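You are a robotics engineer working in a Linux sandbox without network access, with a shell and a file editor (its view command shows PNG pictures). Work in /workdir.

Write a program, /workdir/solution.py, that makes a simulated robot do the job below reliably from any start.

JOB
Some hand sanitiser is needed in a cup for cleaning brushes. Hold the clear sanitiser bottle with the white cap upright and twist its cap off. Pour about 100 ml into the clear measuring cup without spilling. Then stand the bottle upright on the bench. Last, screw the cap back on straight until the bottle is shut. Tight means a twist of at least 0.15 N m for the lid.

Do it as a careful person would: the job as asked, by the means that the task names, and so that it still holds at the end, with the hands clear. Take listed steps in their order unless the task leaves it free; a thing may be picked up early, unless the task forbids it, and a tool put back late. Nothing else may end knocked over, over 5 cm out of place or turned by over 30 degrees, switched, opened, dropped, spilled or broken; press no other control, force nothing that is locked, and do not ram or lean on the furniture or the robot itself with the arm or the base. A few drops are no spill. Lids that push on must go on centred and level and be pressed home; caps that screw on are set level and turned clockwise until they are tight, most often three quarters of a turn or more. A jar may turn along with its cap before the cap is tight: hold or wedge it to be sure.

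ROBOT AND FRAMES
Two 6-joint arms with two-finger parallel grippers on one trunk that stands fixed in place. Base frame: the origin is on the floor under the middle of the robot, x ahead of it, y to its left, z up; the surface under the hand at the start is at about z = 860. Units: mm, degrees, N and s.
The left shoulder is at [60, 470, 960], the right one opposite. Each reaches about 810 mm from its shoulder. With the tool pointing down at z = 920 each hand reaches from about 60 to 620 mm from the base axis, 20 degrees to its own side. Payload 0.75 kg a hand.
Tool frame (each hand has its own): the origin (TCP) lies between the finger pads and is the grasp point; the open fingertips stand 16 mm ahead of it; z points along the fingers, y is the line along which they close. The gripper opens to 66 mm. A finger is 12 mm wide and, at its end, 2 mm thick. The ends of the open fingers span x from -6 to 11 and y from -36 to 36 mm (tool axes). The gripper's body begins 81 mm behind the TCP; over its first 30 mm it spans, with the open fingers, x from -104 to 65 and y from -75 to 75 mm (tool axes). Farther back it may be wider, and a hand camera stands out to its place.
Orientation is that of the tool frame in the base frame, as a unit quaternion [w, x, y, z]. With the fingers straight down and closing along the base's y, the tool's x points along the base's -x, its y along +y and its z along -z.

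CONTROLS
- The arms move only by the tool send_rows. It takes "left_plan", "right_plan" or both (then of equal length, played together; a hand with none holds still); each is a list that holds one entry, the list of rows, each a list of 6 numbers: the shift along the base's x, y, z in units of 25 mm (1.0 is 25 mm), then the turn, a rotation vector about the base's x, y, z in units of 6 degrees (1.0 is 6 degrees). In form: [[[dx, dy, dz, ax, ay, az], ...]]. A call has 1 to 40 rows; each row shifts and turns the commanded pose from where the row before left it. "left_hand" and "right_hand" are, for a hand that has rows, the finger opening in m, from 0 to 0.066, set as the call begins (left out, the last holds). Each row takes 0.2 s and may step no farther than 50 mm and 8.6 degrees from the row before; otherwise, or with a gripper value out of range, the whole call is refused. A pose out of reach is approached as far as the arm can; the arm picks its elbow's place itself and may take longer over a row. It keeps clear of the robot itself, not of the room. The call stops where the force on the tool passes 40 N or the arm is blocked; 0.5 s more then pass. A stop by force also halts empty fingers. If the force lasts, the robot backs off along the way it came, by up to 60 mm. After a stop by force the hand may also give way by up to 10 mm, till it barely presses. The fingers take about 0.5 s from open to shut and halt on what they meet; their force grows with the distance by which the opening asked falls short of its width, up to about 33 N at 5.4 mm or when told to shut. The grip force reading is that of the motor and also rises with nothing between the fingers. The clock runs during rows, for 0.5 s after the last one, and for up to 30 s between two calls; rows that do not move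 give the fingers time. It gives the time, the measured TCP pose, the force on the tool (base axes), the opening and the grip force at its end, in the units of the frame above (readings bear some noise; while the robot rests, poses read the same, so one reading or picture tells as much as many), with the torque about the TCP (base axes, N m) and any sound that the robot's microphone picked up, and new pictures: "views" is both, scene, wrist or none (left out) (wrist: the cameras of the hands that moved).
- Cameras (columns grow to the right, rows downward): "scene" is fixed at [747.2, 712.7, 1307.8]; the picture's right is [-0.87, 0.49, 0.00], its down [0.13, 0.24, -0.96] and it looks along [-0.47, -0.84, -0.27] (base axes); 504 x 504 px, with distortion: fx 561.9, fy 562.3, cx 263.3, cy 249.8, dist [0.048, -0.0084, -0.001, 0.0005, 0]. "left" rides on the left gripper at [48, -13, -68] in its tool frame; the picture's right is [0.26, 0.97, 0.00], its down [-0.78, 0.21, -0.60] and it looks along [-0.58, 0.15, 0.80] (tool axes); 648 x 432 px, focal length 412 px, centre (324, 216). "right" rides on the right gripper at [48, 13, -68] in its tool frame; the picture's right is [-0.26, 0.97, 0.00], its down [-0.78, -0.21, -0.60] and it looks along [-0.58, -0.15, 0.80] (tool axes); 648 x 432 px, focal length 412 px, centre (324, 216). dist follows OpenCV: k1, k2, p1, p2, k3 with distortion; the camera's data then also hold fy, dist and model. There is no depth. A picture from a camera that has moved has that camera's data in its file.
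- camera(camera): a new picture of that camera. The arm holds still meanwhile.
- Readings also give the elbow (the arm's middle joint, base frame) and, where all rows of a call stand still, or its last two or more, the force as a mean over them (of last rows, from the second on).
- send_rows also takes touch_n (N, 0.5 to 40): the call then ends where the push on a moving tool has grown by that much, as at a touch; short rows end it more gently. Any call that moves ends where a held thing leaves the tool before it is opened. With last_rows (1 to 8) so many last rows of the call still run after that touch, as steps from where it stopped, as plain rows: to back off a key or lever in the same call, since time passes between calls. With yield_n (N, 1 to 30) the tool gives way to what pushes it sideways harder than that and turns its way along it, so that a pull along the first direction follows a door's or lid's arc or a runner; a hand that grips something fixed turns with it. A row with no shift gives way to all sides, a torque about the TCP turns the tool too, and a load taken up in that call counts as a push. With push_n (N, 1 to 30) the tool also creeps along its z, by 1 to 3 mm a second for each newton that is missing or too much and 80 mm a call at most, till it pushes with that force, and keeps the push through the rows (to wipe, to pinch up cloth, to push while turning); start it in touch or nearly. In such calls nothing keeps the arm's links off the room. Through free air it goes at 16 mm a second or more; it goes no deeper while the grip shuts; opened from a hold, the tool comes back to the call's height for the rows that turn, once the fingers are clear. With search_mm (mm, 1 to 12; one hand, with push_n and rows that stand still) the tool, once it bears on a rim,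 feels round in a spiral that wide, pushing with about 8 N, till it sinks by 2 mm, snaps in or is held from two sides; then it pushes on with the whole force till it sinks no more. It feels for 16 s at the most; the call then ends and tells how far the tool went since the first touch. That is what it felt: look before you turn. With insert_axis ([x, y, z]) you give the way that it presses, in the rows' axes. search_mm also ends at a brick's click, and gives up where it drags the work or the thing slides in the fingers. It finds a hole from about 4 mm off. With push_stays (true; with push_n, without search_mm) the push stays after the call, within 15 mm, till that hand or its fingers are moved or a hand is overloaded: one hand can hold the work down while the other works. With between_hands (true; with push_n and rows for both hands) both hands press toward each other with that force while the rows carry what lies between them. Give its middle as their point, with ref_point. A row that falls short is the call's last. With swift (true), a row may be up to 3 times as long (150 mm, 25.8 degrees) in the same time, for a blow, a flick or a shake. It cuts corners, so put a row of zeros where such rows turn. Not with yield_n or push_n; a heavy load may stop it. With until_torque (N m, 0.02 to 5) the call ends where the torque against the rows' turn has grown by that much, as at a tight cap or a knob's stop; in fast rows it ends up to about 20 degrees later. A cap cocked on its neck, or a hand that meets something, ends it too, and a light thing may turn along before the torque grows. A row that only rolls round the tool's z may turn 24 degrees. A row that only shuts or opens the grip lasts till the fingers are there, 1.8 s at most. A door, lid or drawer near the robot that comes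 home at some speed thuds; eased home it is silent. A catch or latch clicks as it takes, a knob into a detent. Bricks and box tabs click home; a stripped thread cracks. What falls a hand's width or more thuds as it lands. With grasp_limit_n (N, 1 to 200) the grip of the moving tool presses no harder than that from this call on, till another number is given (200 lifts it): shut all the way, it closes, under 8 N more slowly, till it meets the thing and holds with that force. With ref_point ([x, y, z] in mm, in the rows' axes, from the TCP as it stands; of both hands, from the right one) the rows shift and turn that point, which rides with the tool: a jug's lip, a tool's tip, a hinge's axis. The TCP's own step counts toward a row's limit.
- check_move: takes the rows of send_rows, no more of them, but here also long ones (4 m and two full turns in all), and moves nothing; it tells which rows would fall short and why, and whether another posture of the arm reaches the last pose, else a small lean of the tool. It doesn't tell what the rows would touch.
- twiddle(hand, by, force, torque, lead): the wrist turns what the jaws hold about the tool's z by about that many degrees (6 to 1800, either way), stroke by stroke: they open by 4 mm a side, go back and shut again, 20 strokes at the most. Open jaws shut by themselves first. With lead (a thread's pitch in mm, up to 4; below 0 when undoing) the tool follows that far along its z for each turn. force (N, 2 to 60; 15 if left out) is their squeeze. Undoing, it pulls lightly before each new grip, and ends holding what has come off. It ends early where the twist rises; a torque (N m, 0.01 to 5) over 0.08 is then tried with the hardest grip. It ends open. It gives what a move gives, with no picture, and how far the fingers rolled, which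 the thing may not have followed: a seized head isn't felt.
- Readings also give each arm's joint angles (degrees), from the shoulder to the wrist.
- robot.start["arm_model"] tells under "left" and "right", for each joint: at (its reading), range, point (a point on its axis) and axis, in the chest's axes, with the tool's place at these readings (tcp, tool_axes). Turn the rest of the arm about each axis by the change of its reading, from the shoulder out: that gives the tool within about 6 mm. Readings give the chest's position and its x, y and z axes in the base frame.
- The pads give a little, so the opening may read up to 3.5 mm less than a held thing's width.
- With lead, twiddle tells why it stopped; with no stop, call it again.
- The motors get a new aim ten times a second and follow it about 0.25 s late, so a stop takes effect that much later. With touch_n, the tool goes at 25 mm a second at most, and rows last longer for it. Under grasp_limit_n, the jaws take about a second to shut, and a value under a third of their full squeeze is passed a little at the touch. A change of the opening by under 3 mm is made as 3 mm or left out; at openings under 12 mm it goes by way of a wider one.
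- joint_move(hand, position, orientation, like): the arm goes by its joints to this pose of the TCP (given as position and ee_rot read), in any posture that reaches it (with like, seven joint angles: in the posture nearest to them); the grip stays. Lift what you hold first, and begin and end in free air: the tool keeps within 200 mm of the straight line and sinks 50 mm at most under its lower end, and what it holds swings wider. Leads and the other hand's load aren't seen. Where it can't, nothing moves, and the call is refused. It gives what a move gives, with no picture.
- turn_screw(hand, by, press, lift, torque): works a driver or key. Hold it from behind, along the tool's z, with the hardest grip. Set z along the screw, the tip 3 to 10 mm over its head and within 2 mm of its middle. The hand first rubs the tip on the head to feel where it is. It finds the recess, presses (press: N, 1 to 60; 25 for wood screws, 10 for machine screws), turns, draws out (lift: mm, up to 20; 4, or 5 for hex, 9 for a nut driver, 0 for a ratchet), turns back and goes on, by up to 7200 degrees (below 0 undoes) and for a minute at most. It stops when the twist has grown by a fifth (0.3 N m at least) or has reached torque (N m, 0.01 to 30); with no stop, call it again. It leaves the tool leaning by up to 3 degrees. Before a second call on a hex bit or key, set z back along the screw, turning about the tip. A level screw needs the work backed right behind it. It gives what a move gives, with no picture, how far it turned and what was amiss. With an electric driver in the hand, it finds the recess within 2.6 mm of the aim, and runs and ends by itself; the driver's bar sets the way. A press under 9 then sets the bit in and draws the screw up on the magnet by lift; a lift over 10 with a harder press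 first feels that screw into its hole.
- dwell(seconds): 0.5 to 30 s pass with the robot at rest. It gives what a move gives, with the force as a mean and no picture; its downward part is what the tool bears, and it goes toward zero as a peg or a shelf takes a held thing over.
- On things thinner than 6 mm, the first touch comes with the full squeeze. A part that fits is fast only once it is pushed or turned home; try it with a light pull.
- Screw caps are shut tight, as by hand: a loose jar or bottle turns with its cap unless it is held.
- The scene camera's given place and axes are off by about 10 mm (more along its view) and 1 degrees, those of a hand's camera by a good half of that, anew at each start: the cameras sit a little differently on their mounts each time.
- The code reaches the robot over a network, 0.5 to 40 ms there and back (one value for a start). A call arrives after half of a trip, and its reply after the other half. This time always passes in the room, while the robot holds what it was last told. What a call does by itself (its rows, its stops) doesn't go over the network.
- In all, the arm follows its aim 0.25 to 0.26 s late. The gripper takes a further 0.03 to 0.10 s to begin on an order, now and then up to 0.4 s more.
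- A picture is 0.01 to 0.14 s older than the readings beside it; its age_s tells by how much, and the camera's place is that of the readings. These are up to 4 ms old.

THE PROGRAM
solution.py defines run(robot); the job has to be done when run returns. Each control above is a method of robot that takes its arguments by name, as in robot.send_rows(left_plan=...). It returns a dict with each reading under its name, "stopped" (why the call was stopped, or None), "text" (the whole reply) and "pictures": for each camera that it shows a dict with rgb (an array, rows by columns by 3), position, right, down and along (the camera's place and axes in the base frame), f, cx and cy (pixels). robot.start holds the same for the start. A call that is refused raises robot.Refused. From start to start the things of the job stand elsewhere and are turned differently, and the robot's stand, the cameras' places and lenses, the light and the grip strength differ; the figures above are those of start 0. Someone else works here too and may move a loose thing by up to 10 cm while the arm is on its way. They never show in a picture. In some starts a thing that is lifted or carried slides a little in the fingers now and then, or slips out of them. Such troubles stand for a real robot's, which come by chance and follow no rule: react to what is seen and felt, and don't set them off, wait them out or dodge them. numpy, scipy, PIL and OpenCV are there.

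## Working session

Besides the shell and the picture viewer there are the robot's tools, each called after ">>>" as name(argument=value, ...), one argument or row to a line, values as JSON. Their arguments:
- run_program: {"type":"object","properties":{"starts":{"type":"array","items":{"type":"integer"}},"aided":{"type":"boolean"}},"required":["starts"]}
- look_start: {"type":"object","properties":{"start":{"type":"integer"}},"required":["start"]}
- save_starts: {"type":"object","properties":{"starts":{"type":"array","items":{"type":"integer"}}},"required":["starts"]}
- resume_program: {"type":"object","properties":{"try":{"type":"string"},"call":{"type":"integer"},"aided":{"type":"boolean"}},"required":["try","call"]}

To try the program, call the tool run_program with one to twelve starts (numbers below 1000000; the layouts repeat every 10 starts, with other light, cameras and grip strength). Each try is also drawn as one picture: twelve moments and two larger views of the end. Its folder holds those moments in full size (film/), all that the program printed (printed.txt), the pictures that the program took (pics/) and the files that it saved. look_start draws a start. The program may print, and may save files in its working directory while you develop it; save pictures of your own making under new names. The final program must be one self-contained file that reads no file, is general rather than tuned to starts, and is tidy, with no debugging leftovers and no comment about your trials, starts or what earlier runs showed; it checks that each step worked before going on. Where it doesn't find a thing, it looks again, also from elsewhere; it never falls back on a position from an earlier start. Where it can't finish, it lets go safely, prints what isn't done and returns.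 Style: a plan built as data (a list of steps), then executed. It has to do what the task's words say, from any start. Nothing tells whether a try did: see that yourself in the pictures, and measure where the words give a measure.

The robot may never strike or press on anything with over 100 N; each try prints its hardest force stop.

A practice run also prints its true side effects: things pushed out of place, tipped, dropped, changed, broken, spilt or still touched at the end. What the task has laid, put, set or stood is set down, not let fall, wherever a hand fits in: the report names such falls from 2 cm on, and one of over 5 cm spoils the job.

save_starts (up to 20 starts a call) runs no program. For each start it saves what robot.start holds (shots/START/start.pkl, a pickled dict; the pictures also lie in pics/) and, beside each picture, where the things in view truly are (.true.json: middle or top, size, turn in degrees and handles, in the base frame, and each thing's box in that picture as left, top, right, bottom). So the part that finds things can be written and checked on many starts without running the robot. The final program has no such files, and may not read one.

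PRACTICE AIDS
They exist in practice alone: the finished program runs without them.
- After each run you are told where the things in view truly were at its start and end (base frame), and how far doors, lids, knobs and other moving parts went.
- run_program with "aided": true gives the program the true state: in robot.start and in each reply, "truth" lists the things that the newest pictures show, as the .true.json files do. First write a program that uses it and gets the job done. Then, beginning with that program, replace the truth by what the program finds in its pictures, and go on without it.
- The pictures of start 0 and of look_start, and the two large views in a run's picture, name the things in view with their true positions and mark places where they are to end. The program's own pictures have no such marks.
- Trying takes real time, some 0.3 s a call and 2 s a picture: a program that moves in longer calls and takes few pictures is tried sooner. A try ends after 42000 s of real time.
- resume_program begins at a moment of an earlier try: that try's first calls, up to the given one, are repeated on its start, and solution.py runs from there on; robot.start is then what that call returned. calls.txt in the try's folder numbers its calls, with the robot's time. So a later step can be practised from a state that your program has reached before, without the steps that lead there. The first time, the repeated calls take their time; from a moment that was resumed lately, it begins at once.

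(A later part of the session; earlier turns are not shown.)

```bash
cd /workdir && cat src/g_steps.py
```

```text
# ---------------------------------------------------------------- the steps

# The right hand's stops on the survey, given like PARKED.
SURVEY = np.array([(350, -430, 1190, 90, 90, -5), (360, -340, 1170, -15, 70, -80), (210, -320, 1210, -5, 85, -80),
                   (310, -350, 1180, 75, 35, 90), (280, -200, 1210, 50, 85, 70), (240, -160, 1180, 65, 70, 70)], float)
ELSEWHERE = np.array([25, -20, 0, -8, -4, 12], float)  # added to them for each further survey
MOVED = 15.0  # a thing found farther than this from its place has been moved
STRETCH = 70.0  # how far the bottle is carried between two looks at the grip
BODY_GAP = 42.0  # fingers that close farther than this are not on the bottle's body
FIRST_TILT, LAST_TILT = 66.0, 104.0
TIGHT = 0.22  # N m
LEAST_TURN = 200.0  # a cap that resists sooner is cocked

# Where the neck is taken to be, from where its ring is seen (in the helper's tool); one for each try.
SEAT_AIMS = ((0.3, 0, 0), (0.3, 0, 0), (-0.4, 0, 0), (0.9, 0, 0), (0.3, -0.8, 0), (0.3, 0.8, 0))


class Job:
    """What is known and what has been chosen so far."""

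    def __init__(self, robot):
        self.rig = Rig(robot)
        self.surveys = 0
        self.bottle = self.cup = None  # their feet
        self.cap = None  # its top, while it lies on the bench
        self.capped = True
        self.shut = None  # height of the shut cap's top, as the helper sees it
        self.spots, self.others = [], []
        self.holder = self.helper = None  # the hands for the bottle and for the cap
        self.spot = self.heading = None  # where and how the bottle is held for the helper
        self.relay = False  # whether the holder only brings it within the other hand's reach
        self.stuck = False  # whether these choices have turned out not to work
        self.in_hand = None  # the bottle's foot in the holder's tool
        self.pour_heading = self.pour_side = None
        self.watching = False  # whether the helper looks at the cup
        self.empty = None  # the helper's view of the empty cup
        self.poured = 0.0
        self.seat_aims = itertools.cycle(SEAT_AIMS)

    def clutter(self):
        """All that stands on the bench but the bottle and the cup."""
        others = [o for o in self.others if min(math.dist(o[:2], p[:2]) for p in (self.bottle, self.cup)) > 45]
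        return others if self.cap is None else [cap_at(self.cap), *others]

    def things(self):
        """All that the bottle has to keep clear of."""
        return [cup_at(self.cup), *self.clutter()]

    def everything(self):
        return self.things() if self.holds_bottle() else [bottle_at(self.bottle), *self.things()]

    def other_arm(self, hand):
        other = OTHER[hand]
        return arm_balls(other, self.rig.joints(other), laden=other == self.holder and self.holds_bottle())

    def holds_bottle(self):
        return self.in_hand is not None and 15 < self.rig.gap(self.holder) < 60

    def grips_bottle(self):
        """Whether the bottle is held and has neither slid nor swivelled far."""
        return self.holds_bottle() and self.in_hand.p[0] < GRIP_HEIGHT + 9 and abs(self.in_hand.R[2, 2]) < 0.2

    def holds_cap(self):
        return self.helper is not None and 21 < self.rig.gap(self.helper) < 31

    def pouring(self, tilt):
        return pouring(self.cup, self.pour_heading, self.pour_side, tilt, self.in_hand)

    def tilt(self):
        return angle_between(self.held_bottle().R[:, 2], UP)

    def held_bottle(self):
        return self.rig.pose(self.holder) * self.in_hand

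    def see_grip(self):
        """Look how the bottle sits in the fingers now."""
        rig, hand = self.rig, self.holder
        if not self.holds_bottle():
            raise Trouble("the bottle has slipped out")
        if rig.gap(hand) < BODY_GAP:
            self.in_hand = Pose([RING_HEIGHT - 7, 0, 0], about_y(-90))  # it hangs by its ring
        else:
            self.in_hand = bottle_in_hand(rig.look(hand), rig.pose(hand), self.in_hand) or self.in_hand

    def check_grip(self):
        self.see_grip()
        if not self.grips_bottle():
            raise Trouble("the bottle has slid in the fingers")

    def stands_on(self, spot):
        """Whether the last look at the grip showed the bottle upright on a spot."""
        foot = self.held_bottle().p
        return (self.rig.gap(self.holder) > BODY_GAP and self.tilt() < 4
                and math.dist(foot[:2], spot[:2]) < 12 and foot[2] < BENCH + 8)

    def bottle_stands(self):
        self.see_grip()
        return self.stands_on(self.spot)

    def see_cap(self):
        """Look how the cap sits in the fingers; returns the picture and the cap's top in the tool's frame."""
        view = self.rig.look(self.helper)
        held = cap_in_hand(view, self.rig.pose(self.helper)) if self.holds_cap() else None
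        if held is None:
            raise Trouble("the cap is not seen in the fingers")
        return view, held

    def travel(self, hand, pose):
        """Take an empty hand to a pose, over everything on the bench."""
        start = self.rig.pose(hand)
        up, *stops = choose_flight(hand, start, pose, self.everything(), self.other_arm(hand))
        if up.p[2] > start.p[2] + 5:
            self.rig.go(hand, up)
        for stop in stops:
            self.rig.swing(hand, stop)
        self.rig.go(hand, pose, rest=2)

    def park(self, hand):
        self.travel(hand, mirrored(hand, PARKED))

    def seek(self, hand, look, near, height):
        """Look for a thing, with its middle at that height, from one side after another."""
        target, busy = np.r_[near[:2], BENCH + height], self.other_arm(hand)
        camera = self.rig.calibration.camera(hand)
        options = best(lookouts(hand, camera, target, SEEKING, self.everything(), busy, busy), 40)
        if not options:
            raise NoWay("the %s hand cannot get a look at (%.0f, %.0f)" % (hand, near[0], near[1]))
        views = []
        while options and len(views) < 4:
            pose = options[0][1]
            options = [option for option in options if np.linalg.norm(option[1].p - pose.p) > 90]
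            self.travel(hand, pose)
            views.append(self.rig.look(hand))
            found = locate(views, look, near, 70 + 60 * len(views))
            if found is not None:
                return found
        raise Trouble("it is not to be seen near (%.0f, %.0f)" % (near[0], near[1]))


def on_bench(foot):
    return np.r_[foot[:2], BENCH]


def survey(job):
    rig = job.rig
    first = [rig.view_of(hand, rig.robot.start) for hand in SIDE if not job.surveys and "pictures" in rig.now]
    stops, views = (SURVEY + job.surveys * ELSEWHERE)[::-1 if job.surveys % 2 else 1], first
    job.surveys += 1
    for stop in stops:
        ways = {hand: by_joints(hand, rig.pose(hand), mirrored(hand, stop), 6) for hand in SIDE}
        rig.follow({hand: [forward(hand, q) for q in way[1:]] for hand, way in ways.items()}, 45, 8, rest=4)
        views += [rig.look(hand) for hand in SIDE]
    rig.calibration.add(views)
    if rig.calibration.solve() < 400:
        raise Trouble("the pictures share too little to calibrate the arms")
    DEBUG('cal', rig.calibration.errors, rig.calibration.lift)  #D
    found = [locate(views, look, np.array([480, 0, BENCH]), (260, 480)) for look in (SHUT_BOTTLE, CUP)]
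    for name, foot in zip(("bottle", "cup"), found):
        if foot is None:
            raise Trouble("the %s is not to be seen" % name)
    job.bottle, job.cup = (on_bench(foot) for foot in found)
    job.spots, job.others = map_bench(views, found)


def share_work(job):
    cap = job.cap if job.poured > DOSE - LEEWAY else None
    job.holder, job.spot, job.heading, job.relay = choose_hands(
        job.rig.calibration, job.bottle, job.cup, cap, job.clutter(), job.spots)
    job.helper, job.stuck = OTHER[job.holder], False
    DEBUG('hands', job.holder, job.spot, job.heading, job.relay)  #D


def rearrange(job):
    """Put everything down and share the work anew."""
    clear_helper(job)
    clear_holder(job)
    job.park(job.holder)
    share_work(job)


def release_bottle(job):
    if job.in_hand:
        job.bottle, job.in_hand = on_bench(job.held_bottle().p), None
    job.rig.fingers(job.holder, 66)


def back_off(job):
    """Open the holder's fingers and take them back and up from the bottle."""
    release_bottle(job)
    tool = job.rig.pose(job.holder)
    if tool.p[2] < BENCH + SHUT_HEIGHT and math.dist(tool.p[:2], job.bottle[:2]) < STAND_OFF + MOVED:
        above, behind, _ = approach(holding(job.bottle, heading_of(tool.R[:, 2])))
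        job.rig.go(job.holder, raised(behind, tool.p[2]), above, shift=15)


def close_on_bottle(job, heading):
    rig, hand = job.rig, job.holder
    grip = holding(job.bottle, heading)
    rig.go(hand, grip, shift=10, rest=1)
    rig.settle(hand, grip, beside=2, height=4, tries=3)
    if not BODY_GAP < rig.fingers(hand, 0) < 60:
        raise Trouble("the fingers have missed the bottle")
    job.in_hand = rig.pose(hand).inverse() * Pose(job.bottle, about_z(heading))
    job.see_grip()


def take_bottle(job):
    rig, hand = job.rig, job.holder
    back_off(job)
    clear_helper(job)
    before = job.bottle
    job.bottle = on_bench(job.seek(hand, SHUT_BOTTLE if job.capped else OPEN_BOTTLE, job.bottle, 110))
    if np.linalg.norm(job.bottle - before) > 2 * MOVED:
        raise NoWay("the bottle has been moved")
    held, planned = holding(job.spot, job.heading), job.heading - radial(hand, job.spot) + radial(hand, job.bottle)
    grips = ((cost + 0.05 * abs(h - planned) + carry(hand, holding(job.bottle, h), held, job.things())[0], h)
             for cost, h in grip_options(hand, job.bottle, job.things()))
    heading, = choose(grips, "there is no clear way to the bottle")
    job.travel(hand, approach(holding(job.bottle, heading))[0])
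    for distance in (STAND_OFF, 55):
        rig.go(hand, holding(job.bottle - toward(heading) * distance, heading), shift=20, rest=2)
        seen = locate([rig.look(hand)], CAP_FROM_BELOW if job.capped else RING_FROM_BELOW, job.bottle, 110)
        if seen is None or np.linalg.norm(seen - job.bottle) > MOVED:
            raise Trouble("the bottle is not where it was")
        job.bottle = on_bench(seen)
    close_on_bottle(job, heading)


def carry_bottle(job, end, checks=(Job.check_grip,)):
    """Lift the bottle a little and carry it upright till it is over a pose, with checks all the way."""
    rig, hand = job.rig, job.holder
    cost, (up, over, _) = carry(hand, rig.pose(hand), end, job.things())
    if not np.isfinite(cost):
        raise NoWay("there is no clear way to carry the bottle")
    lifted = raised(rig.pose(hand), BENCH + GRIP_HEIGHT + LOW_CARRY)
    way = [lifted] + densify([lifted, up, over], STRETCH, 25)
    if room_between(balls_along(hand, way, laden=True), job.other_arm(hand)) < 20:
        clear_helper(job)
    for pose in way:
        rig.go(hand, pose, shift=16, rest=1)
        for check in checks:
            check(job)


def rest_bottle(job, keep=0.0):
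    """Lower the held bottle till the bench bears it."""
    floor = job.rig.pose(job.holder).p[2] - job.held_bottle().p[2] + BENCH
    if abs(job.rig.lower(job.holder, floor, keep)) >= 12:
        raise Trouble("the bottle does not come down on the bench")


def set_bottle_down(job, spot):
    """Lower the bottle, truly upright, on a spot about under it and open the fingers."""
    rig, hand = job.rig, job.holder
    if not job.stands_on(spot):
        bottle = job.held_bottle()
        above = Pose(spot + UP * 12, align(bottle.R[:, 2], UP) @ bottle.R) * job.in_hand.inverse()
        rig.go(hand, raised(above, rig.pose(hand).p[2] - 20), above, shift=12, rest=1)
        rig.settle(hand, above, beside=4, height=12, tilt=1, tries=3)
        rest_bottle(job)
        job.see_grip()
        if job.tilt() > 6 or job.held_bottle().p[2] > BENCH + 10:
            raise Trouble("the bottle does not stand flat")
    release_bottle(job)


def set_bottle_down_here(job):
    right_bottle(job)
    job.see_grip()
    spot = on_bench(job.held_bottle().p)
    if not job.stands_on(spot):
        spot = choose_rest(job.holder, spot, heading_of(job.rig.pose(job.holder).R[:, 2]), job.things())
    set_bottle_down(job, spot)


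def close_again(job, heading):
    """Grip the bottle that stands between the open fingers."""
    seen = locate([job.rig.look(job.holder)], RING_FROM_BELOW, job.bottle, 16)
    job.bottle = job.bottle if seen is None else on_bench(seen)
    close_on_bottle(job, heading)


def grip_bottle(job):
    """Take the bottle; one that has slid in the fingers is first put down."""
    if job.holds_bottle():
        set_bottle_down_here(job)
        close_again(job, heading_of(job.rig.pose(job.holder).R[:, 2]))
    else:
        take_bottle(job)


def stand_bottle(job):
    """Have the bottle stand on its spot, with the holder pressing it lightly on the bench."""
    right_bottle(job)
    if not job.bottle_stands():
        carry_bottle(job, holding(job.spot, job.heading))
        set_bottle_down(job, job.spot)
        close_again(job, job.heading)
    rest_bottle(job, keep=6)


def close_on_cap(job, pose):
    """From a little above a pose on the cap, centre the helper on it and grip it. Returns where its top was."""
    rig, hand = job.rig, job.helper
    view = rig.look(hand)
    top = locate([view], CAP_TOP, pose.p - UP * CAP_GRIP, 110)
    if top is None or math.dist(top[:2], pose.p[:2]) > MOVED:
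        if job.cap is None and job.shut and locate([view], RING_FROM_ABOVE, job.bottle, 25) is not None:
            job.capped = False  # the neck is bare, so the cap is sought on the helper's side of the bottle
            job.cap = job.bottle - toward(radial(hand, job.bottle)) * 130 + UP * CAP_HEIGHT
        raise Trouble("the cap is not where it was")
    pose = Pose(top, pose.R) * Pose([-1, 0, -CAP_GRIP])
    rig.go(hand, pose.shifted(UP * 20), pose, shift=7, rest=1)
    rig.settle(hand, pose, beside=1.2, height=1.8, tries=4)
    rig.fingers(hand, 0)
    if not job.holds_cap():
        raise Trouble("the fingers have missed the cap")
    return top


def grip_cap_on_neck(job, roll):
    job.rig.fingers(job.helper, 66)
    pose = over_cap(job.helper, job.bottle + UP * SHUT_HEIGHT, roll)
    job.travel(job.helper, pose.shifted(UP * 38))
    top = close_on_cap(job, pose)
    job.shut = job.shut or top[2]


def twist_cap_off(job):
    rig, hand = job.rig, job.helper
    grip_cap_on_neck(job, WOUND_UP)
    rig.screw(hand, -WOUND_UP, 8.2)
    if not job.holds_cap():
        raise Trouble("the fingers have slipped off the cap")
    apart = rig.pose(hand).p[2] - rig.pose(job.holder).p[2]
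    rig.go(hand, rig.pose(hand).shifted(UP * 22), shift=6, rest=1)
    DEBUG('lifted', rig.pose(hand).p[2] - rig.pose(job.holder).p[2] - apart)  #D
    if rig.pose(hand).p[2] - rig.pose(job.holder).p[2] < apart + 7:
        raise Trouble("the cap is still on its thread")
    job.capped = False
    rig.go(hand, raised(rig.pose(hand), job.shut + CAP_GRIP + CAP_LIFT), shift=10)


def level_cap(job, held, top):
    """The helper's pose that holds the cap level with its top there."""
    cap = job.rig.pose(job.helper) * held
    return Pose(top, align(cap.R[:, 2], UP) @ cap.R) * held.inverse()


def find_cap(job):
    job.rig.fingers(job.helper, 66)
    job.cap = job.seek(job.helper, CAP_TOP, np.r_[job.cap[:2], BENCH + CAP_HEIGHT], CAP_HEIGHT)


def lay_cap_down(job):
    """Lay the held cap on the bench; one that has got there by itself is only looked for."""
    rig, hand = job.rig, job.helper
    if job.cap is not None:
        return find_cap(job)
    pose = choose_cap_place(hand, job.spot, job.cup, job.spots, job.everything(), job.other_arm(hand))
    rig.go(hand, raised(pose, rig.pose(hand).p[2]), pose.shifted(UP * 25), rest=1)
    _, held = job.see_cap()
    above = level_cap(job, held, pose.p + UP * 10)
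    rig.settle(hand, above, beside=5, height=20, tilt=2.5, tries=2)
    if abs(rig.lower(hand, above.p[2] - 10 - CAP_GRIP)) > 9:
        raise Trouble("the cap does not come down on the bench")
    job.cap = (rig.pose(hand) * held).p
    rig.fingers(hand, 66)
    rig.go(hand, rig.pose(hand).shifted(UP * 60), shift=15, rest=2)
    seen = locate([rig.look(hand)], CAP_TOP, job.cap, 110)
    job.cap = job.cap if seen is None else seen


def watch_cup(job):
    rig, hand = job.rig, job.helper
    right_bottle(job)
    job.empty = None
    for _ in range(3):
        plans = pour_plans(job.holder, rig.calibration.camera(hand), rig.pose(job.holder), job.cup, job.clutter())
        job.pour_heading, job.pour_side, pose = choose(plans, "there is no clear way to pour and to watch the cup")
        DEBUG('pour', job.pour_heading, job.pour_side, pose.p, pose.R[:, 2] * 100)  #D
        job.travel(hand, pose)
        before, seen = job.cup, locate([rig.look(hand)], CUP, job.cup, 130)
        job.cup = on_bench(job.seek(hand, CUP, job.cup, 50) if seen is None else seen)
        job.watching = seen is not None and np.linalg.norm(job.cup - before) < MOVED
        if job.watching:
            return
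    raise Trouble("the cup cannot be kept in view")


def see_cup(job):
    """The helper's view of the cup, which has to stand where it stood, and its foot in that view."""
    view = job.rig.look(job.helper)
    seen = locate([view], CUP, job.cup, 8)
    job.watching = seen is not None and np.linalg.norm(seen - job.cup) < MOVED
    if not job.watching:
        raise Trouble("the cup is not where it was")
    return view, seen


def check_cup(job):
    """Look at the cup unless the holder is in the way."""
    eye = job.rig.pose(job.helper).to_world(job.rig.calibration.camera(job.helper).p)
    if room_between(line_of_sight(eye, job.cup + UP * 45), job.other_arm(job.helper)) > 15:
        see_cup(job)


def tip(job, tilt, pace=5.0, **options):
    """Tip the bottle, with its lip over the cup, from where it is to another tilt."""
    tilts = np.linspace(job.tilt(), tilt, math.ceil(abs(tilt - job.tilt()) / pace + 1e-6) + 1)[1:]
    job.rig.go(job.holder, *[job.pouring(t) for t in tilts], rotation=pace + 1, **options)


def right_bottle(job):
    if job.holds_bottle() and abs(job.rig.pose(job.holder).R[2, 1]) > 0.3:
        tip(job, 0, rest=1)


def dose(job, cup, tilt):
    """Tip further, slowly, till the cup is about to hold its dose; then stop the flow and read the still cup."""
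    rig, rate = job.rig, 0.0
    while job.poured + 0.7 * rate < DOSE - 2 and tilt < LAST_TILT:
        wanted, time = 9.0 if job.poured < 0.6 * DOSE else 5.0, rig.now["t"]
        tilt += np.clip(0.5 + 0.1 * (wanted - rate), -0.5, 0.8 if job.poured else 1.3)
        rig.go(job.holder, job.pouring(tilt), rest=1)
        reading = read_cup(rig.look(job.helper), job.empty, cup, job.poured - 15)
        DEBUG('dose %.1f %.1f' % (tilt, job.tilt()), reading and round(reading), '%.1f' % rate, job.held_bottle().to_world([0, 0, 178]) - cup)  #D
        if reading is not None:
            rate = max(0.0, 0.4 * rate + 0.6 * (reading - job.poured) / (rig.now["t"] - time))
            job.poured = reading
        elif job.poured > 0.2 * DOSE:
            break
    tip(job, tilt - 12, pace=4, rest=8)
    reading = read_cup(rig.look(job.helper), job.empty, cup, job.poured - 20)
    DEBUG('still', reading)  #D
    if reading is None:
        raise Trouble("the level in the cup cannot be read")
    job.poured = reading
    return tilt


def pour(job):
    right_bottle(job)
    carry_bottle(job, job.pouring(0), (Job.check_grip, check_cup))
    for tilt in (28, 55):
        tip(job, tilt, rest=1)
        job.check_grip()
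    tip(job, FIRST_TILT, pace=3)
    job.rig.settle(job.holder, job.pouring(FIRST_TILT), beside=3, height=4, tilt=1, tries=2)
    view, cup = see_cup(job)
    job.empty, tilt = view if job.poured == 0 else job.empty, FIRST_TILT
    for _ in range(6):
        tilt = dose(job, cup, tilt) - 2
        if job.poured > DOSE - 8 or tilt > LAST_TILT - 3:
            break
        tip(job, tilt, pace=2.5)
    right_bottle(job)
    if job.poured < DOSE - LEEWAY:
        raise Trouble("the cup holds only %.0f ml" % job.poured)


def pick_cap_up(job):
    rig, hand = job.rig, job.helper
    find_cap(job)
    pose, = choose(cap_ways(hand, job.cap, job.everything(), job.other_arm(hand)), "there is no clear way to the cap")
    job.travel(hand, pose.shifted(UP * 38))
    close_on_cap(job, pose)
    job.cap = None
    rig.go(hand, raised(rig.pose(hand), job.shut + CAP_GRIP + CAP_LIFT), shift=20)


def cap_in_reach(job):
    """Whether the bottle, held on its spot, leaves the helper a way to a cap that lies on the bench."""
    busy = balls_along(job.holder, [holding(job.spot, job.heading)], laden=True)
    return job.cap is None or np.isfinite(least(cap_ways(job.helper, job.cap, job.things(), busy)))


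def move_cap(job):
    """Hold the bottle aside and lay the cap down farther from its spot."""
    right_bottle(job)
    carry_bottle(job, choose_aside(job.holder, job.rig.pose(job.holder), job.cap, job.spots, job.things()))
    pick_cap_up(job)
    clear_helper(job)


def take_cap(job):
    """Get the cap into the helper's fingers, off the bottle unless it is known to lie on the bench."""
    if job.cap is not None:
        pick_cap_up(job)
    elif job.capped or not job.holds_cap():
        twist_cap_off(job)


def seat_cap(job):
    """Set the held cap level on the neck, lined up with it in one picture that shows both."""
    rig, hand = job.rig, job.helper
    foot = job.bottle + UP * (job.shut - BENCH - SHUT_HEIGHT)
    over = over_cap(hand, foot + UP * (SHUT_HEIGHT + CAP_LIFT), -WOUND_UP)
    rig.go(hand, raised(rig.pose(hand), over.p[2]), shift=15)
    rig.go(hand, *[forward(hand, q) for q in by_joints(hand, rig.pose(hand), over, 6)[1:]], rotation=8, rest=1)
    rig.settle(hand, over, beside=3, height=5, tries=2)
    view, held = job.see_cap()
    foot = locate([view], RING_FROM_ABOVE, foot, 25, rise=1)
    if foot is None:
        raise Trouble("the neck is not to be seen")
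    mouth = foot + over.R @ next(job.seat_aims) + UP * BOTTLE_HEIGHT
    ready = level_cap(job, held, mouth + UP * (CAP_HEIGHT + 5))
    rig.go(hand, ready, shift=8, rest=1)
    rig.settle(hand, ready, beside=0.7, height=3, tries=8)
    floor = ready.p[2] - (ready * held).p[2] + job.shut + SEATED
    proud = rig.lower(hand, floor, keep=5)
    DEBUG('seat', (rig.pose(hand) * held).p - foot - UP * SHUT_HEIGHT)  #D
    if abs(proud) > 4:
        raise Trouble("the cap does not sink onto the neck")
    job.capped = True


def tighten_cap(job):
    """Turn the seated cap till it has resisted twice at the same place. Returns how far it has turned."""
    rig, hand = job.rig, job.helper
    resisted = turned = 0
    for _ in range(8):
        if rig.joints(hand)[5] > WOUND_UP - 25 or not job.holds_cap():
            grip_cap_on_neck(job, 0)
        before = rig.joints(hand)[5]
        stopped = rig.screw(hand, min(WOUND_UP, before + 60) if resisted else WOUND_UP, 4 if resisted else 8.2,
                            until_torque=TIGHT)["stopped"] or ""
        stroke = rig.joints(hand)[5] - before
        resisted, turned = ("torque" in stopped) * (1 + resisted * (stroke < 25)), turned + stroke
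        DEBUG('screw', before, rig.joints(hand)[5], rig.pose(hand).p, rig.now[hand + '_wrist_torque'], rig.now[job.holder + '_wrist_torque'])  #D
        if resisted == 2:
            return turned
    raise Trouble("the cap does not get tight")


def screw_cap_on(job):
    rig, hand = job.rig, job.helper
    seat_cap(job)
    if tighten_cap(job) < LEAST_TURN:
        raise Trouble("the cap sits cocked")
    rig.fingers(hand, 66)
    rig.go(hand, raised(rig.pose(hand), job.shut + CAP_GRIP + 38), shift=10, rest=2)
    top = locate([rig.look(hand)], CAP_TOP, np.r_[job.bottle[:2], job.shut], 25, rise=10)
    if top is None or top[2] > job.shut + 6:
        raise Trouble("the cap is not seen to be down on the neck")


def clear_helper(job):
    if job.holds_cap() and not job.capped:
        job.rig.go(job.helper, raised(job.rig.pose(job.helper), job.shut + CAP_GRIP + CAP_LIFT), shift=15)
        lay_cap_down(job)
    job.watching = False
    job.rig.fingers(job.helper, 66)
    job.park(job.helper)


def clear_holder(job):
    if job.holds_bottle():
        set_bottle_down_here(job)
    back_off(job)
```

```bash
cd /workdir && cat src/f_plan.py src/h_run.py src/z_dev.py
```

```text
# ---------------------------------------------------------------- choosing hands, headings and places

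GRIP_HEIGHT = 103.0  # of the holding hand's TCP over the bottle's foot
CAP_GRIP = 3.0  # of the other hand's TCP over the cap's top
STAND_OFF = 90.0
LOW_CARRY, HIGH_CARRY = 25.0, 135.0  # of the bottle's foot over the bench
CAP_LIFT = 58.0  # from the shut cap to where the neck's ring shows beyond it
WOUND_UP = 160.0  # roll of the tool at either end of a stroke on the cap
RELAY = 400.0  # cost of passing the bottle to a hand that cannot take it where it stands
PARKED = (280, -330, 1190, 35, 90, 0)  # x, y, z, heading, pitch and roll of the right hand; the left mirrors it

# Pitch of the tool and distance of its camera, the best first.
WATCHING = ((68, 270), (60, 300), (68, 340), (56, 380), (50, 450), (54, 540))
SEEKING = ((78, 340), (68, 400), (58, 480))

# Tilt of the bottle, and how far its lip then is before the cup's middle and over the cup's rim.
POUR_PATH = np.array([[0, 85, 108], [30, 35, 97], [50, 15, 68], [70, 12, 44], [85, 12, 32], [105, 10, 27]], float)

# Balls (x, y, z, radius in the tool's frame) that cover a hand, and the bottle in it.
HAND_BALLS = np.array(
    [[0, s * y, z, r] for s in (-1, 1) for y, z, r in ((35, 8, 9), (40, -18, 14), (50, -48, 20), (53, -78, 22))]
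    + [[46, 0, -78, 30]]
    + [[x, y, z, 33] for x in (-72, -20, 33) for y in (-45, 0, 45) for z in (-112, -155)], float)
BOTTLE_BALLS = np.array([[x, 0, 0, BOTTLE_RADIUS] for x in (80, 45, 10, -25)], float)


def arm_balls(hand, q, laden=False):
    points, _, tool = chain(hand, q)
    local = np.r_[HAND_BALLS, BOTTLE_BALLS] if laden else HAND_BALLS
    links = np.r_[np.linspace(points[1], points[2], 4), np.linspace(points[2], points[3], 5)[1:]]
    return np.r_[np.c_[tool.to_world(local[:, :3]), local[:, 3]], np.c_[links, np.full(len(links), 48.0)]]


def way_of(hand, poses):
    """Joint angles along a way of tool poses, or None where the arm cannot follow it smoothly."""
    way = []
    for pose in poses:
        q = joints_for(hand, pose, way[-1] if way else None)
        over_shoulder = math.dist(pose.to_world(-UP * WRIST_TO_TCP)[:2], SHOULDER[hand][:2]) < 60
        if joint_room(q) < 6 or q[2] < 28 or abs(q[4]) < 14 or over_shoulder or way and abs(q - way[-1]).max() > 50:
            return None
        way.append(q)
    return way


def balls_along(hand, poses, laden=False):
    way = way_of(hand, poses)
    return None if way is None else np.concatenate([arm_balls(hand, q, laden) for q in way])


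def room_to_things(balls, things):
    """Least distance from balls to upright cylinders (x, y, radius, top) and to the bench."""
    if balls is None:
        return -np.inf
    things = np.reshape(things, (-1, 4))
    beside = np.linalg.norm(balls[:, None, :2] - things[:, :2], axis=2) - things[:, 2]
    above = balls[:, None, 2] - things[:, 3]
    distance = np.hypot(np.maximum(beside, 0), np.maximum(above, 0)) - balls[:, 3:]
    return distance.min(initial=1e3)


def room_between(a, b):
    if a is None or b is None:
        return -np.inf
    return (spatial.distance.cdist(a[:, :3], b[:, :3]) - a[:, 3:] - b[:, 3]).min()


def cramped(room, enough=40.0):
    """Cost of having only so much room."""
    return np.inf if room < 6 else max(0.0, enough - room) ** 2 / 20


def best(options, count=1):
    """The cheapest of (cost, ...) tuples, those that cannot be done left out."""
    return sorted((option for option in options if np.isfinite(option[0])), key=lambda option: option[0])[:count]


def least(options):
    return min((option[0] for option in options), default=np.inf)


def choose(options, complaint):
    """The cheapest option, without its cost."""
    for option in best(options):
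        return option[1:]
    raise NoWay(complaint)


def bottle_at(foot):
    return [foot[0], foot[1], BOTTLE_RADIUS, BENCH + SHUT_HEIGHT]


def cup_at(foot):
    return [foot[0], foot[1], CUP_RADIUS, BENCH + CUP_HEIGHT]


def cap_at(top):
    return [top[0], top[1], CAP_RADIUS, top[2]]


def mirrored(hand, stop):
    x, y, z, heading, pitch, roll = stop
    return Pose([x, y * SIDE[hand], z], tool_axes(heading * SIDE[hand], pitch, roll * SIDE[hand]))


def radial(hand, point):
    return heading_of(point - SHOULDER[hand])


def holding(foot, heading):
    """The level tool round a standing bottle."""
    return Pose(foot + UP * GRIP_HEIGHT, tool_axes(heading, 0))


def over_cap(hand, top, roll=0.0):
    """The tool straight down on a cap whose top is there."""
    return Pose(top, tool_axes(radial(hand, top), 90, roll)) * Pose([-1, 0, -CAP_GRIP])


def raised(pose, z):
    return pose.shifted(UP * max(0, z - pose.p[2]))


def approach(grip):
    """From above and behind to a standing bottle."""
    behind = grip.shifted(-grip.R[:, 2] * STAND_OFF)
    return [behind.shifted(UP * 160), behind, grip]


def carry(hand, start, end, things):
    """The cheaper of the low and the high way between two poses with the bottle, and its cost."""
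    options = []
    for height, extra in ((LOW_CARRY, 0), (HIGH_CARRY, 60)):
        way = [start] + [raised(pose, BENCH + GRIP_HEIGHT + height) for pose in (start, end)] + [end]
        balls = balls_along(hand, [start] + densify(way, 40, 12), laden=True)
        options.append((cramped(room_to_things(balls, things)) + extra + np.linalg.norm(end.p - start.p) / 40, way[1:]))
    return min(options, key=lambda option: option[0])


def choose_rest(hand, foot, heading, things):
    """The nearest place with room to put the held bottle down."""
    options = ((cramped(room_to_things(balls_along(hand, [holding(spot, heading)], laden=True), things), 20)
                + np.linalg.norm(spot - foot) / 5, spot) for spot in grid(foot, [80, 80, 0], 20))
    return choose(options, "there is no room to put the bottle down")[0]


def pouring(cup, heading, side, tilt, in_hand=None):
    """The tool's pose that tips the bottle to one side of its heading, with the lip over the cup."""
    in_hand = in_hand or holding(np.zeros(3), 0).inverse()
    forwards = toward(heading + 90 * side)
    before, over = (np.interp(tilt, POUR_PATH[:, 0], POUR_PATH[:, k]) for k in (1, 2))
    tipped = turn(np.cross(UP, forwards) * tilt)
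    level = tool_axes(heading, 0)
    R = tipped @ align(level @ in_hand.R[:, 2], UP) @ level
    mouth = cup - forwards * before + UP * (CUP_HEIGHT + over) - tipped @ forwards * MOUTH_RADIUS
    return Pose(mouth - R @ in_hand.to_world(UP * BOTTLE_HEIGHT), R)


def pour_way(cup, heading, side):
    return [pouring(cup, heading, side, tilt) for tilt in range(0, 106, 15)]


def strain(hand, pose):
    """Cost of a stretched arm or an awkward wrist."""
    q = joints_for(hand, pose)
    return 0.002 * q[3] ** 2 + 0.02 * max(0, 55 - q[2]) ** 2 + 0.05 * max(0, 30 - abs(q[4])) ** 2


def grip_options(hand, foot, things):
    for heading in radial(hand, foot) + np.arange(-48, 49, 8):
        way = approach(holding(foot, heading))
        cost = cramped(room_to_things(balls_along(hand, way[:1] + densify(way, 45)), things))
        if np.isfinite(cost):
            yield cost + strain(hand, way[-1]), heading


def pour_options(hand, cup, things):
    for heading in radial(hand, cup) + np.arange(-48, 49, 8):
        for side in (-1, 1):
            way = pour_way(cup, heading, side)
            cost = cramped(room_to_things(balls_along(hand, way, laden=True), things))
            if np.isfinite(cost):
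                yield cost + strain(hand, way[0]) + strain(hand, way[-2]), heading, side


def spot_options(hand, things, spots):
    """Places where this hand can hold the bottle while the other one reaches the cap from above."""
    for spot in spots:
        top = over_cap(OTHER[hand], spot + UP * SHUT_HEIGHT)
        above = balls_along(OTHER[hand], [top.shifted(UP * (CAP_LIFT + 25)), top])
        cost = cramped(room_to_things(above, things)) + cramped(room_to_things(np.array([[*spot, 40]]), things))
        if np.isfinite(cost):
            for own, heading in best(grip_options(hand, spot, things)):
                yield cost + own + strain(OTHER[hand], top), spot, heading


def line_of_sight(eye, target):
    return np.c_[np.linspace(eye, target - UP * 20, 10), np.full(10, 20.0)]


def lookouts(hand, camera, target, ranges, things, busy, hiding):
    """Poses clear of the busy balls from which a camera sees the target past the hiding ones."""
    for heading in radial(hand, target) + np.arange(-60, 61, 10):
        for rank, (pitch, distance) in enumerate(ranges):
            R = tool_axes(heading, pitch)
            pose = Pose(target - R @ camera.to_world(UP * distance), R)
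            sight = line_of_sight(pose.to_world(camera.p), target)
            cost = cramped(room_between(sight, hiding), 30) + cramped(room_to_things(sight[:6], things), 20)
            balls = balls_along(hand, [pose.shifted(UP * 50), pose]) if np.isfinite(cost) else None
            cost += cramped(room_to_things(balls, things)) + cramped(room_between(balls, busy) - 20)
            if np.isfinite(cost):
                yield cost + strain(hand, pose) + 8 * rank, pose


def pour_plans(hand, camera, start, cup, others):
    """Headings and sides to pour from, each with a pose from which the other hand, with that camera, watches."""
    things = [cup_at(cup), *others]
    for cost, heading, side in best(pour_options(hand, cup, others), 12):
        carry_cost, way = carry(hand, start, pouring(cup, heading, side, 0), things)
        if np.isfinite(carry_cost):
            poses = [start] + densify([start, *way], 60, 20) + pour_way(cup, heading, side)[2:]
            balls = [balls_along(hand, [pose], laden=True) for pose in poses]
            busy, tipped = np.concatenate(balls), np.concatenate(balls[-4:])
            for own, watch in best(lookouts(OTHER[hand], camera, cup + UP * 45, WATCHING, things, busy, tipped)):
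                yield cost + carry_cost + own, heading, side, watch


def cap_ways(hand, top, things, busy):
    """Poses on a cap on the bench whose top is there, with the hand rolled this way or that."""
    things = [thing for thing in things if thing != cap_at(top)]
    for roll in np.linspace(-WOUND_UP, WOUND_UP, 9):
        pose = over_cap(hand, top, roll)
        balls = balls_along(hand, [pose.shifted(UP * z) for z in (230, 150, 100, 50, 0)])
        cost = cramped(room_to_things(balls, things)) + cramped(room_between(balls, busy), 60)
        if np.isfinite(cost):
            yield cost + strain(hand, pose) + (roll + WOUND_UP) / 20, pose


def choose_hands(calibration, bottle, cup, cap, others, spots):
    """Which hand takes the bottle, where and along what heading it stands it, and whether the other takes over.

    From there it has to get to the cup or, if a cap's top is given, the other hand has to reach that.
    """
    things, plans = [cup_at(cup), *others], []
    for hand, other in OTHER.items():
        grips = best(grip_options(hand, bottle, things), 5)
        for cost, spot, heading in best(spot_options(hand, things, [bottle, *spots]), 8):
            held = holding(spot, heading)
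            cost += least((own + carry(hand, holding(bottle, h), held, things)[0],) for own, h in grips)
            if cap is None:
                errands = pour_plans(hand, calibration.camera(other), held, cup, others)
            else:
                errands = cap_ways(other, cap, things, balls_along(hand, [mirrored(hand, PARKED)]))
            plans.append((cost + least(errands), hand, spot, heading, False))
            if least(grip_options(other, bottle, things)) > RELAY:
                plans.append((cost + RELAY + least(grip_options(other, spot, things)), hand, spot, heading, True))
    return choose(plans, "neither hand has a clear way with the bottle")


def choose_cap_place(hand, bottle, cup, spots, things, busy):
    """The pose in which to lay the cap down: near the bottle, and out of its way to the cup."""
    track, options = np.linspace(bottle, cup, 12), []
    for spot in sorted(spots, key=lambda spot: np.linalg.norm(spot - bottle) + np.linalg.norm(spot - SHOULDER[hand])):
        cost = cramped(np.linalg.norm(track - spot, axis=1).min() - 80, 100) + np.linalg.norm(spot - bottle) / 10
        if np.isfinite(cost) and len(options) < 30:
            options += [(cost + own, pose) for own, pose in best(cap_ways(hand, spot + UP * CAP_HEIGHT, things, busy))]
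    return choose(options, "there is no room to lay the cap down")[0]


def choose_aside(hand, start, cap, spots, things):
    """A pose to carry the bottle to, so that the other hand has a way to the cap on the bench."""
    options = []
    for spot in spots:
        pose = holding(spot, radial(hand, spot))
        cost, (_, over, _) = carry(hand, start, pose, things)
        if np.isfinite(cost):
            options.append((cost + least(cap_ways(OTHER[hand], cap, things, balls_along(hand, [over], True))), pose))
    return choose(options, "the bottle cannot make way for the cap")[0]


def by_joints(hand, start, end, step):
    """Joint angles on the way, at most step apart, as a swing goes; None if it is out of reach."""
    a, b = joints_for(hand, start), joints_for(hand, end)
    if a is None or joint_room(b) < 3:
        return None
    return np.linspace(a, b, math.ceil(np.abs(b - a).max() / step + 1e-6) + 1)


def choose_flight(hand, start, end, things, busy):
    """The poses, from above the start to above the end, through which an empty hand can swing clear of everything."""
    options = []
    for first, last, _ in grid([BENCH + 240, BENCH + 240, 0], [140, 140, 0], 70):
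        for detour in ([], [mirrored(hand, PARKED)]):
            stops = [raised(start, first), *detour, raised(end, last)]
            legs = [by_joints(hand, a, b, 12) for a, b in zip(stops, stops[1:])]
            if all(leg is not None and leg[:, 2].min() > 24 for leg in legs):
                balls = np.concatenate([arm_balls(hand, q) for leg in legs for q in leg])
                room = min(room_to_things(balls, things), room_between(balls, busy), balls[:, 2].min() - BENCH - 40)
                length = (stops[0].p[2] + stops[-1].p[2]) / 10 + 40 * len(detour)
                options.append((cramped(room - 12, 58) + length, stops))
    return choose(options, "the %s arm has no clear way" % hand)[0]
# ---------------------------------------------------------------- the plan

# A step is tried so many times. Before each try, whatever it needs and does not have is remedied.
Step = collections.namedtuple("Step", "name action needs tries")
Need = collections.namedtuple("Need", "met remedy")

CLEAR_WAYS = Need(lambda job: not job.stuck, rearrange)
POURING_HAND = Need(lambda job: not (job.stuck or job.relay), rearrange)
BOTTLE_HELD = Need(Job.grips_bottle, grip_bottle)
BOTTLE_STANDING = Need(Job.bottle_stands, stand_bottle)
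CAP_OFF = Need(lambda job: not job.capped and (job.cap is not None or job.holds_cap()), take_cap)
CAP_IN_REACH = Need(cap_in_reach, move_cap)
CAP_HELD = Need(lambda job: not job.capped and job.holds_cap(), take_cap)
CUP_IN_VIEW = Need(lambda job: job.watching, watch_cup)

PLAN = [
    Step("find the bottle and the cup", survey, (), 3),
    Step("share the work between the hands", share_work, (), 2),
    Step("take the bottle", take_bottle, (CLEAR_WAYS,), 6),
    Step("stand the bottle where both hands reach it", stand_bottle, (CLEAR_WAYS, BOTTLE_HELD), 6),
    Step("twist the cap off", take_cap, (POURING_HAND, BOTTLE_HELD, BOTTLE_STANDING), 6),
    Step("lay the cap down", lay_cap_down, (CAP_OFF,), 5),
    Step("pour %.0f ml" % DOSE, pour, (CLEAR_WAYS, BOTTLE_HELD, CUP_IN_VIEW), 8),
    Step("stand the bottle on the bench", stand_bottle, (CLEAR_WAYS, BOTTLE_HELD), 6),
    Step("screw the cap on", screw_cap_on, (CLEAR_WAYS, BOTTLE_HELD, CAP_IN_REACH, BOTTLE_STANDING, CAP_HELD), 12),
]
LETTING_GO = [
    Step("take the cap's hand away", clear_helper, (), 2),
    Step("take the bottle's hand away", clear_holder, (), 3),
]


def attempt(job, step):
    """Whether the step has worked within its tries."""
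    for _ in range(step.tries):
        DEBUG('STEP', step.name)  #D
        try:
            for need in step.needs:
                if not need.met(job):
                    need.remedy(job)
            step.action(job)
            return True
        except Exception as trouble:  # whatever it is, the hands still have to let go in the end
            if not isinstance(trouble, Trouble): import traceback; traceback.print_exc(file=__import__('sys').stdout)  #D
            print("Trying to %s: %s." % (step.name, trouble))
            job.stuck = isinstance(trouble, NoWay)
    return False


def run(robot):
    job = Job(robot)
    left = list(PLAN)
    while left and attempt(job, left[0]):
        left.pop(0)
    if job.holder:
        left += [step for step in LETTING_GO if not attempt(job, step)]
    undone = [step.name for step in left] + ["stop pouring in time"] * int(job.poured > DOSE + LEEWAY)
    print("The cup reads %.0f ml of the %.0f wanted." % (job.poured, DOSE))
    print("Not done: %s." % "; ".join(undone) if undone else "All steps are done.")
TAP = []
def DEBUG(*a):
    if TAP: print(TAP[0].n, 't%.0f' % TAP[0].t, *a)
```

```bash
cd /workdir && cat src/e_motion.py src/c_edges.py
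```

```text
# ---------------------------------------------------------------- moving the arms

DEAD_BAND = np.array([0.3, 1.7, 0.9, 0.1, 0.3, 0.1])  # command that a joint's friction swallows on reversing
SAG = np.array([0.0, -1.0, -0.5, 0.0, 0.0, 0.0])  # how far the command leads a joint, friction aside
STILL = [0.0] * 6
BORNE = 17.0  # N; the joints' friction alone reads less than this


class Trouble(Exception):
    """A step did not work out."""


class NoWay(Trouble):
    """A step cannot work out unless the work is shared and placed anew."""


def between(a, b, shift=25.0, rotation=5.0):
    """Poses on the straight way from a to b, at most so far apart; a itself is left out."""
    step = a.step_to(b)
    n = math.ceil(max(np.linalg.norm(step[:3]) / shift, np.linalg.norm(step[3:]) / rotation, 1e-6))
    return [a.stepped(step * k / n) for k in range(1, n + 1)]


def densify(poses, shift=25.0, rotation=5.0):
    return [p for a, b in zip(poses, poses[1:]) for p in between(a, b, shift, rotation)]


class Rig:
    """The robot, spoken to in true (calibrated) poses."""

    def __init__(self, robot):
        self.robot, self.now = robot, robot.start
        self.calibration = Calibration({hand: self.read_pose(hand).inverse() * self.view_of(hand, self.now).read
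                                        for hand in SIDE})
        self.slack = {hand: np.zeros(6) for hand in SIDE}
        self.aim = {hand: self.read_pose(hand) for hand in SIDE}

    def call(self, control, **arguments):
        try:
            reply = getattr(self.robot, control)(**arguments)
        except self.robot.Refused as refusal:
            raise Trouble("the robot refused: %s" % refusal) from refusal
        if "left_position" in reply:
            self.now = reply
        return reply

    # readings

    def joints(self, hand):
        q, s = self.now[hand + "_joint angles"], SIDE[hand]
        return np.array([s * q[0], q[1], q[3], s * q[4], q[5], s * q[6]], float)

    def read_pose(self, hand):
        w, x, y, z = self.now[hand + "_ee_rot"]
        return Pose(self.now[hand + "_position"], Rotation.from_quat([x, y, z, w]).as_matrix())

    def pose(self, hand):
        return self.calibration.true_pose(hand, self.joints(hand), self.read_pose(hand))

    def gap(self, hand):
        return self.now[hand + "_finger_gap"]

    def view_of(self, hand, reply):
        return View(hand, reply["pictures"][hand], self.joints(hand))

    def look(self, hand):
        """A new calibrated picture from a hand's camera."""
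        view = self.view_of(hand, self.call("camera", camera=hand))
        view.free = self.calibration.free.get(hand, view.free)
        self.calibration.place(view)
        return view

    # moves

    def _motor_angles(self, hand, pose, near):
        q = joints_for(hand, pose.shifted(-self.calibration.lift), near)
        if joint_room(q) < -5:
            raise Trouble("the %s hand cannot reach where it has to go" % hand)
        return q - self.calibration.joint_errors(hand)

    def _rows(self, hand, poses):
        """Rows along the poses, with the dead band added wherever a joint reverses."""
        q = turned_at = joints_for(hand, self.read_pose(hand), self.joints(hand))
        commanded = joints_for(hand, self.aim[hand], q)
        lead, rows = commanded - q - self.slack[hand], []
        for pose in poses:
            q = self._motor_angles(hand, pose, q)
            moves = np.abs(q - turned_at) > 0.08
            self.slack[hand] = np.where(moves, np.sign(q - turned_at) * DEAD_BAND / 2, self.slack[hand])
            turned_at = np.where(moves, q, turned_at)
            for target in between(self.aim[hand], forward(hand, q + lead + self.slack[hand]), 48, 8.4):
                rows.append((self.aim[hand].step_to(target) / [25, 25, 25, 6, 6, 6]).tolist())
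                self.aim[hand] = target
        return rows

    def _forget_aim(self, hand):
        """After a move that did not run to its end, the command lies where the arm is."""
        self.aim[hand], self.slack[hand] = self.read_pose(hand), -SAG

    def follow(self, paths, shift=25.0, rotation=5.0, rest=0, **options):
        """Take hands straight through lists of poses, then rest for so many rows."""
        plans = {hand: self._rows(hand, densify([self.pose(hand)] + list(poses), shift, rotation))
                 for hand, poses in paths.items()}
        n = max(len(rows) for rows in plans.values()) + rest
        for k in range(0, n, 40):
            chunk = {hand + "_plan": [(rows + [STILL] * (n - len(rows)))[k:k + 40]] for hand, rows in plans.items()}
            reply = self.call("send_rows", **chunk, **options)
            if reply["stopped"] or "short by" in reply["text"]:
                for hand in plans:
                    self._forget_aim(hand)
                break
        return reply

    def go(self, hand, *poses, **options):
        """A move through free air."""
        reply = self.follow({hand: poses}, **options)
        if reply["stopped"]:
            raise Trouble("the %s hand was stopped: %s" % (hand, reply["stopped"]))

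    def settle(self, hand, pose, beside=1.0, height=2.0, tilt=0.7, tries=6):
        """Creep onto a pose in free air, as near as so many tries get."""
        for _ in range(tries):
            miss = self.pose(hand).step_to(pose)
            level = abs(miss[2]) < height
            DEBUG('settle', hand, miss)  #D
            if level and math.hypot(*miss[:2]) < beside and np.linalg.norm(miss[3:]) < tilt:
                return
            self.go(hand, pose.shifted(-UP * miss[2] * level), shift=10, rest=1)
        DEBUG('unsettled', hand, self.pose(hand).step_to(pose))  #D

    def swing(self, hand, pose):
        """Go to a pose joint by joint, which may pass a straight wrist."""
        q, s = self._motor_angles(hand, pose, None), SIDE[hand]
        slack = np.sign(q - self.joints(hand)) * DEAD_BAND / 2
        aim = forward(hand, q)
        x, y, z, w = Rotation.from_matrix(aim.R).as_quat().tolist()
        like = np.array([s * q[0], q[1], 0, q[2], s * q[3], q[4], s * q[5]]).tolist()
        reply = self.call("joint_move", hand=hand, position=aim.p.tolist(), orientation=[w, x, y, z], like=like)
        self.aim[hand], self.slack[hand] = aim, slack
        if reply["stopped"]:
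            self._forget_aim(hand)
            raise Trouble("the %s arm was stopped: %s" % (hand, reply["stopped"]))

    def lower(self, hand, floor, keep=0.0):
        """Sink till something, expected at about that height, bears the tool. Returns how far above it that was.

        The command is left keep mm deeper, so that the soft arm goes on pressing lightly.
        """
        height, lag = self.pose(hand).p[2] - floor, 0.0
        while lag < 10 and height > -12:
            step = min(max(height, 0) + 3.5, 26)
            stopped = self.follow({hand: [self.pose(hand).shifted(-UP * step)]}, shift=5, rest=1)["stopped"]
            sunk = height + floor - self.pose(hand).p[2]
            height, lag = height - sunk, step - sunk + lag * (sunk < 1.2)
            DEBUG('lower', hand, '%.1f %.1f -> %.1f lag %.1f' % (step, sunk, height, lag), self.now[hand + '_wrist_force'])  #D
            if stopped:
                return height
            if height < 3 and (sunk < 1.2 or lag > 1.5 and self.now[hand + "_wrist_force"][2] > BORNE):
                break
        self.aim[hand] = self.aim[hand].shifted(UP * (lag - keep))
        self.call("send_rows", **{hand + "_plan": [[[0.0, 0.0, float(lag - keep) / 25, 0.0, 0.0, 0.0]]]})
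        return height

    def screw(self, hand, to, pace, **options):
        """Roll the last joint to an angle, by pace degrees a row, rising or sinking with the cap's thread."""
        start, by = self.pose(hand), to - self.joints(hand)[5]
        angles = np.linspace(0, by, math.ceil(abs(by) / pace + 1e-6) + 1)[1:]
        poses = [Pose(start.p - UP * THREAD_PITCH * a / 360, start.R @ about_z(a)) for a in angles]
        return self.follow({hand: poses}, rotation=pace + 1, **options)

    def fingers(self, hand, opening):
        self.call("send_rows", **{hand + "_plan": [[STILL] * 3], hand + "_hand": opening / 1000})
        return self.gap(hand)
# ---------------------------------------------------------------- outlines of round things

# An outline is a list of points on a thing's circles or sides, a row each: radius, height,
# azimuth from the camera's side, 1 for a side, and the expected contrast
# (1: brighter inside, -1: darker inside, 0: either).
GREY, WHITENESS, REDNESS = (0.33, 0.34, 0.33), (0.0, 0.2, 0.8), (1.0, 0.3, -0.3)


def arc(radius, height, contrast, first=-180, last=180, count=24):
    azimuths = first + (np.arange(count) + 0.5) * (last - first) / count
    return np.array([[radius, height, a, 0, contrast] for a in azimuths], float)


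def sides(low, high, contrast, count=6):
    """Both sides of a cone between two (radius, height) pairs."""
    return np.array([[r, z, a, 1, contrast] for r, z in np.linspace(low, high, count) for a in (-90, 90)], float)


def trace(view, outline, centres, axis=UP):
    """The outline's points for each centre, and outward steps of one pixel across it."""
    radius, height, azimuth, is_side = outline.T[:4]
    centres, axis = np.reshape(centres, (-1, 1, 3)), np.reshape(axis, (-1, 1, 3))
    eye = view.pose.p - centres
    rise = (eye * axis).sum(2)
    flat = eye - rise[..., None] * axis
    distance = np.linalg.norm(flat, axis=-1) + 1e-6
    near = flat / distance[..., None]
    across = np.cross(axis, near)
    azimuth = np.radians(azimuth) + 0 * distance
    if is_side.any():
        flare = np.polyfit(height[is_side > 0], radius[is_side > 0], 1)
        grazing = np.arccos(np.clip(np.polyval(flare, rise) / distance, -1, 1))
        azimuth = np.where(is_side, np.sign(azimuth) * grazing, azimuth)
    cos, sin = np.cos(azimuth)[..., None], np.sin(azimuth)[..., None]
    outward = cos * near + sin * across
    points = centres + radius[:, None] * outward + height[:, None] * axis
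    rays = points - view.pose.p
    normals = unit(np.cross(np.where(is_side[:, None], axis, cos * across - sin * near), rays))
    normals *= np.sign((normals * outward).sum(-1, keepdims=True))
    return points, normals * (rays @ view.pose.R[:, 2:]) / view.f


def signed(contrast, expected):
    return np.where(expected == 0, np.abs(contrast), contrast * expected)


def evidence(views, look, centres, reach, axis=UP):
    """For each centre, how well (up to 1) the outline lies on edges within reach mm, over the views."""
    outline, axis = look.outline, np.broadcast_to(axis, centres.shape)
    total, count = np.zeros(len(centres)), np.zeros(len(centres))
    for view in views:
        middle = view.project(centres + axis * outline[:, 1].mean())
        inside = np.flatnonzero((np.abs(middle - view.centre) < view.centre + 20).all(1))
        if len(inside):
            distance = np.median(np.linalg.norm(centres[inside] - view.pose.p, axis=1))
            shades = view.shades(max(0.8, 0.6 * reach * view.f / distance), look.colour)
            points, normals = trace(view, outline, centres[inside], axis[inside])
            normals = unit(normals) * reach
            contrast = view.sample(shades, points - normals) - view.sample(shades, points + normals)
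            total[inside] += np.nansum(np.tanh(signed(contrast, outline[:, 4]) / look.faint), 1) / len(outline)
            count[inside] += np.isfinite(contrast).mean(1)
    return total / (count + 0.15 * len(views))


def grid(centre, half, step):
    """Points round a centre, so far to either side along each axis."""
    axes = [np.arange(-(h // step), h // step + 1) * step for h in half]
    return np.stack(np.meshgrid(*axes, indexing="ij"), -1).reshape(-1, 3) + centre


def peaks(centres, scores, apart, count):
    """The best centres with their scores, none within so many mm of a better one."""
    found, scores = [], scores.copy()
    while len(found) < count and np.isfinite(scores).any():
        k = np.argmax(scores)
        found.append((scores[k], centres[k]))
        scores[np.linalg.norm(centres - centres[k], axis=1) < apart] = -np.inf
    return found


def fit(views, look, model, start, spread, usual):
    """Numbers near start, and about spread from usual, for which model(numbers) = (centre, axis) suits the edges."""
    x, spread, outline = np.array(start, float), np.array(spread, float), look.outline
    images = [view.shades(0.9, look.colour) for view in views]
    for pixels in (4, 3, 2, 2):
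        steps = np.arange(-pixels - 1.5, pixels + 1.6, 0.5)
        slopes, misses, weights = [], [], []
        for view, image in zip(views, images):
            (points,), (normals,) = trace(view, outline, *model(x))
            profile = view.sample(image, points[:, None] + steps[:, None] * normals[:, None])
            seen = np.isfinite(profile).all(1)
            edge = signed(profile[seen, :-4] - profile[seen, 4:], outline[seen, 4:])
            k = np.argmax(edge[:, 1:-1] * np.exp(-0.5 * (steps[3:-3] / pixels) ** 2), 1) + 1
            before, peak, after = (edge[np.arange(len(k)), k + i] for i in (-1, 0, 1))
            nudge = np.clip((after - before) / (2 * np.maximum(2 * peak - before - after, 1e-6)), -1, 1)
            moved = np.array([trace(view, outline, *model(x + 0.1 * e))[0][0] - points for e in np.eye(len(x))]) / 0.1
            slopes.append(((moved * normals).sum(2) / ((normals ** 2).sum(1) + 1e-9)).T[seen])
            misses.append(steps[k + 2] + 0.5 * nudge)
            weights.append(np.clip(3 * peak / look.faint - 0.5, 0, 1))
        slopes, misses, weights = (np.concatenate(a) for a in (slopes, misses, weights))
        step = np.zeros(len(x))
        for scale in (pixels, 1.5, 0.7, 0.7):
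            weighted = slopes.T * weights / (scale ** 2 + (misses - slopes @ step) ** 2) / 4
            step = np.linalg.solve(weighted @ slopes + np.diag(spread ** -2.0),
                                   weighted @ misses + (usual - x) / spread ** 2)
        x += step
    return x
```

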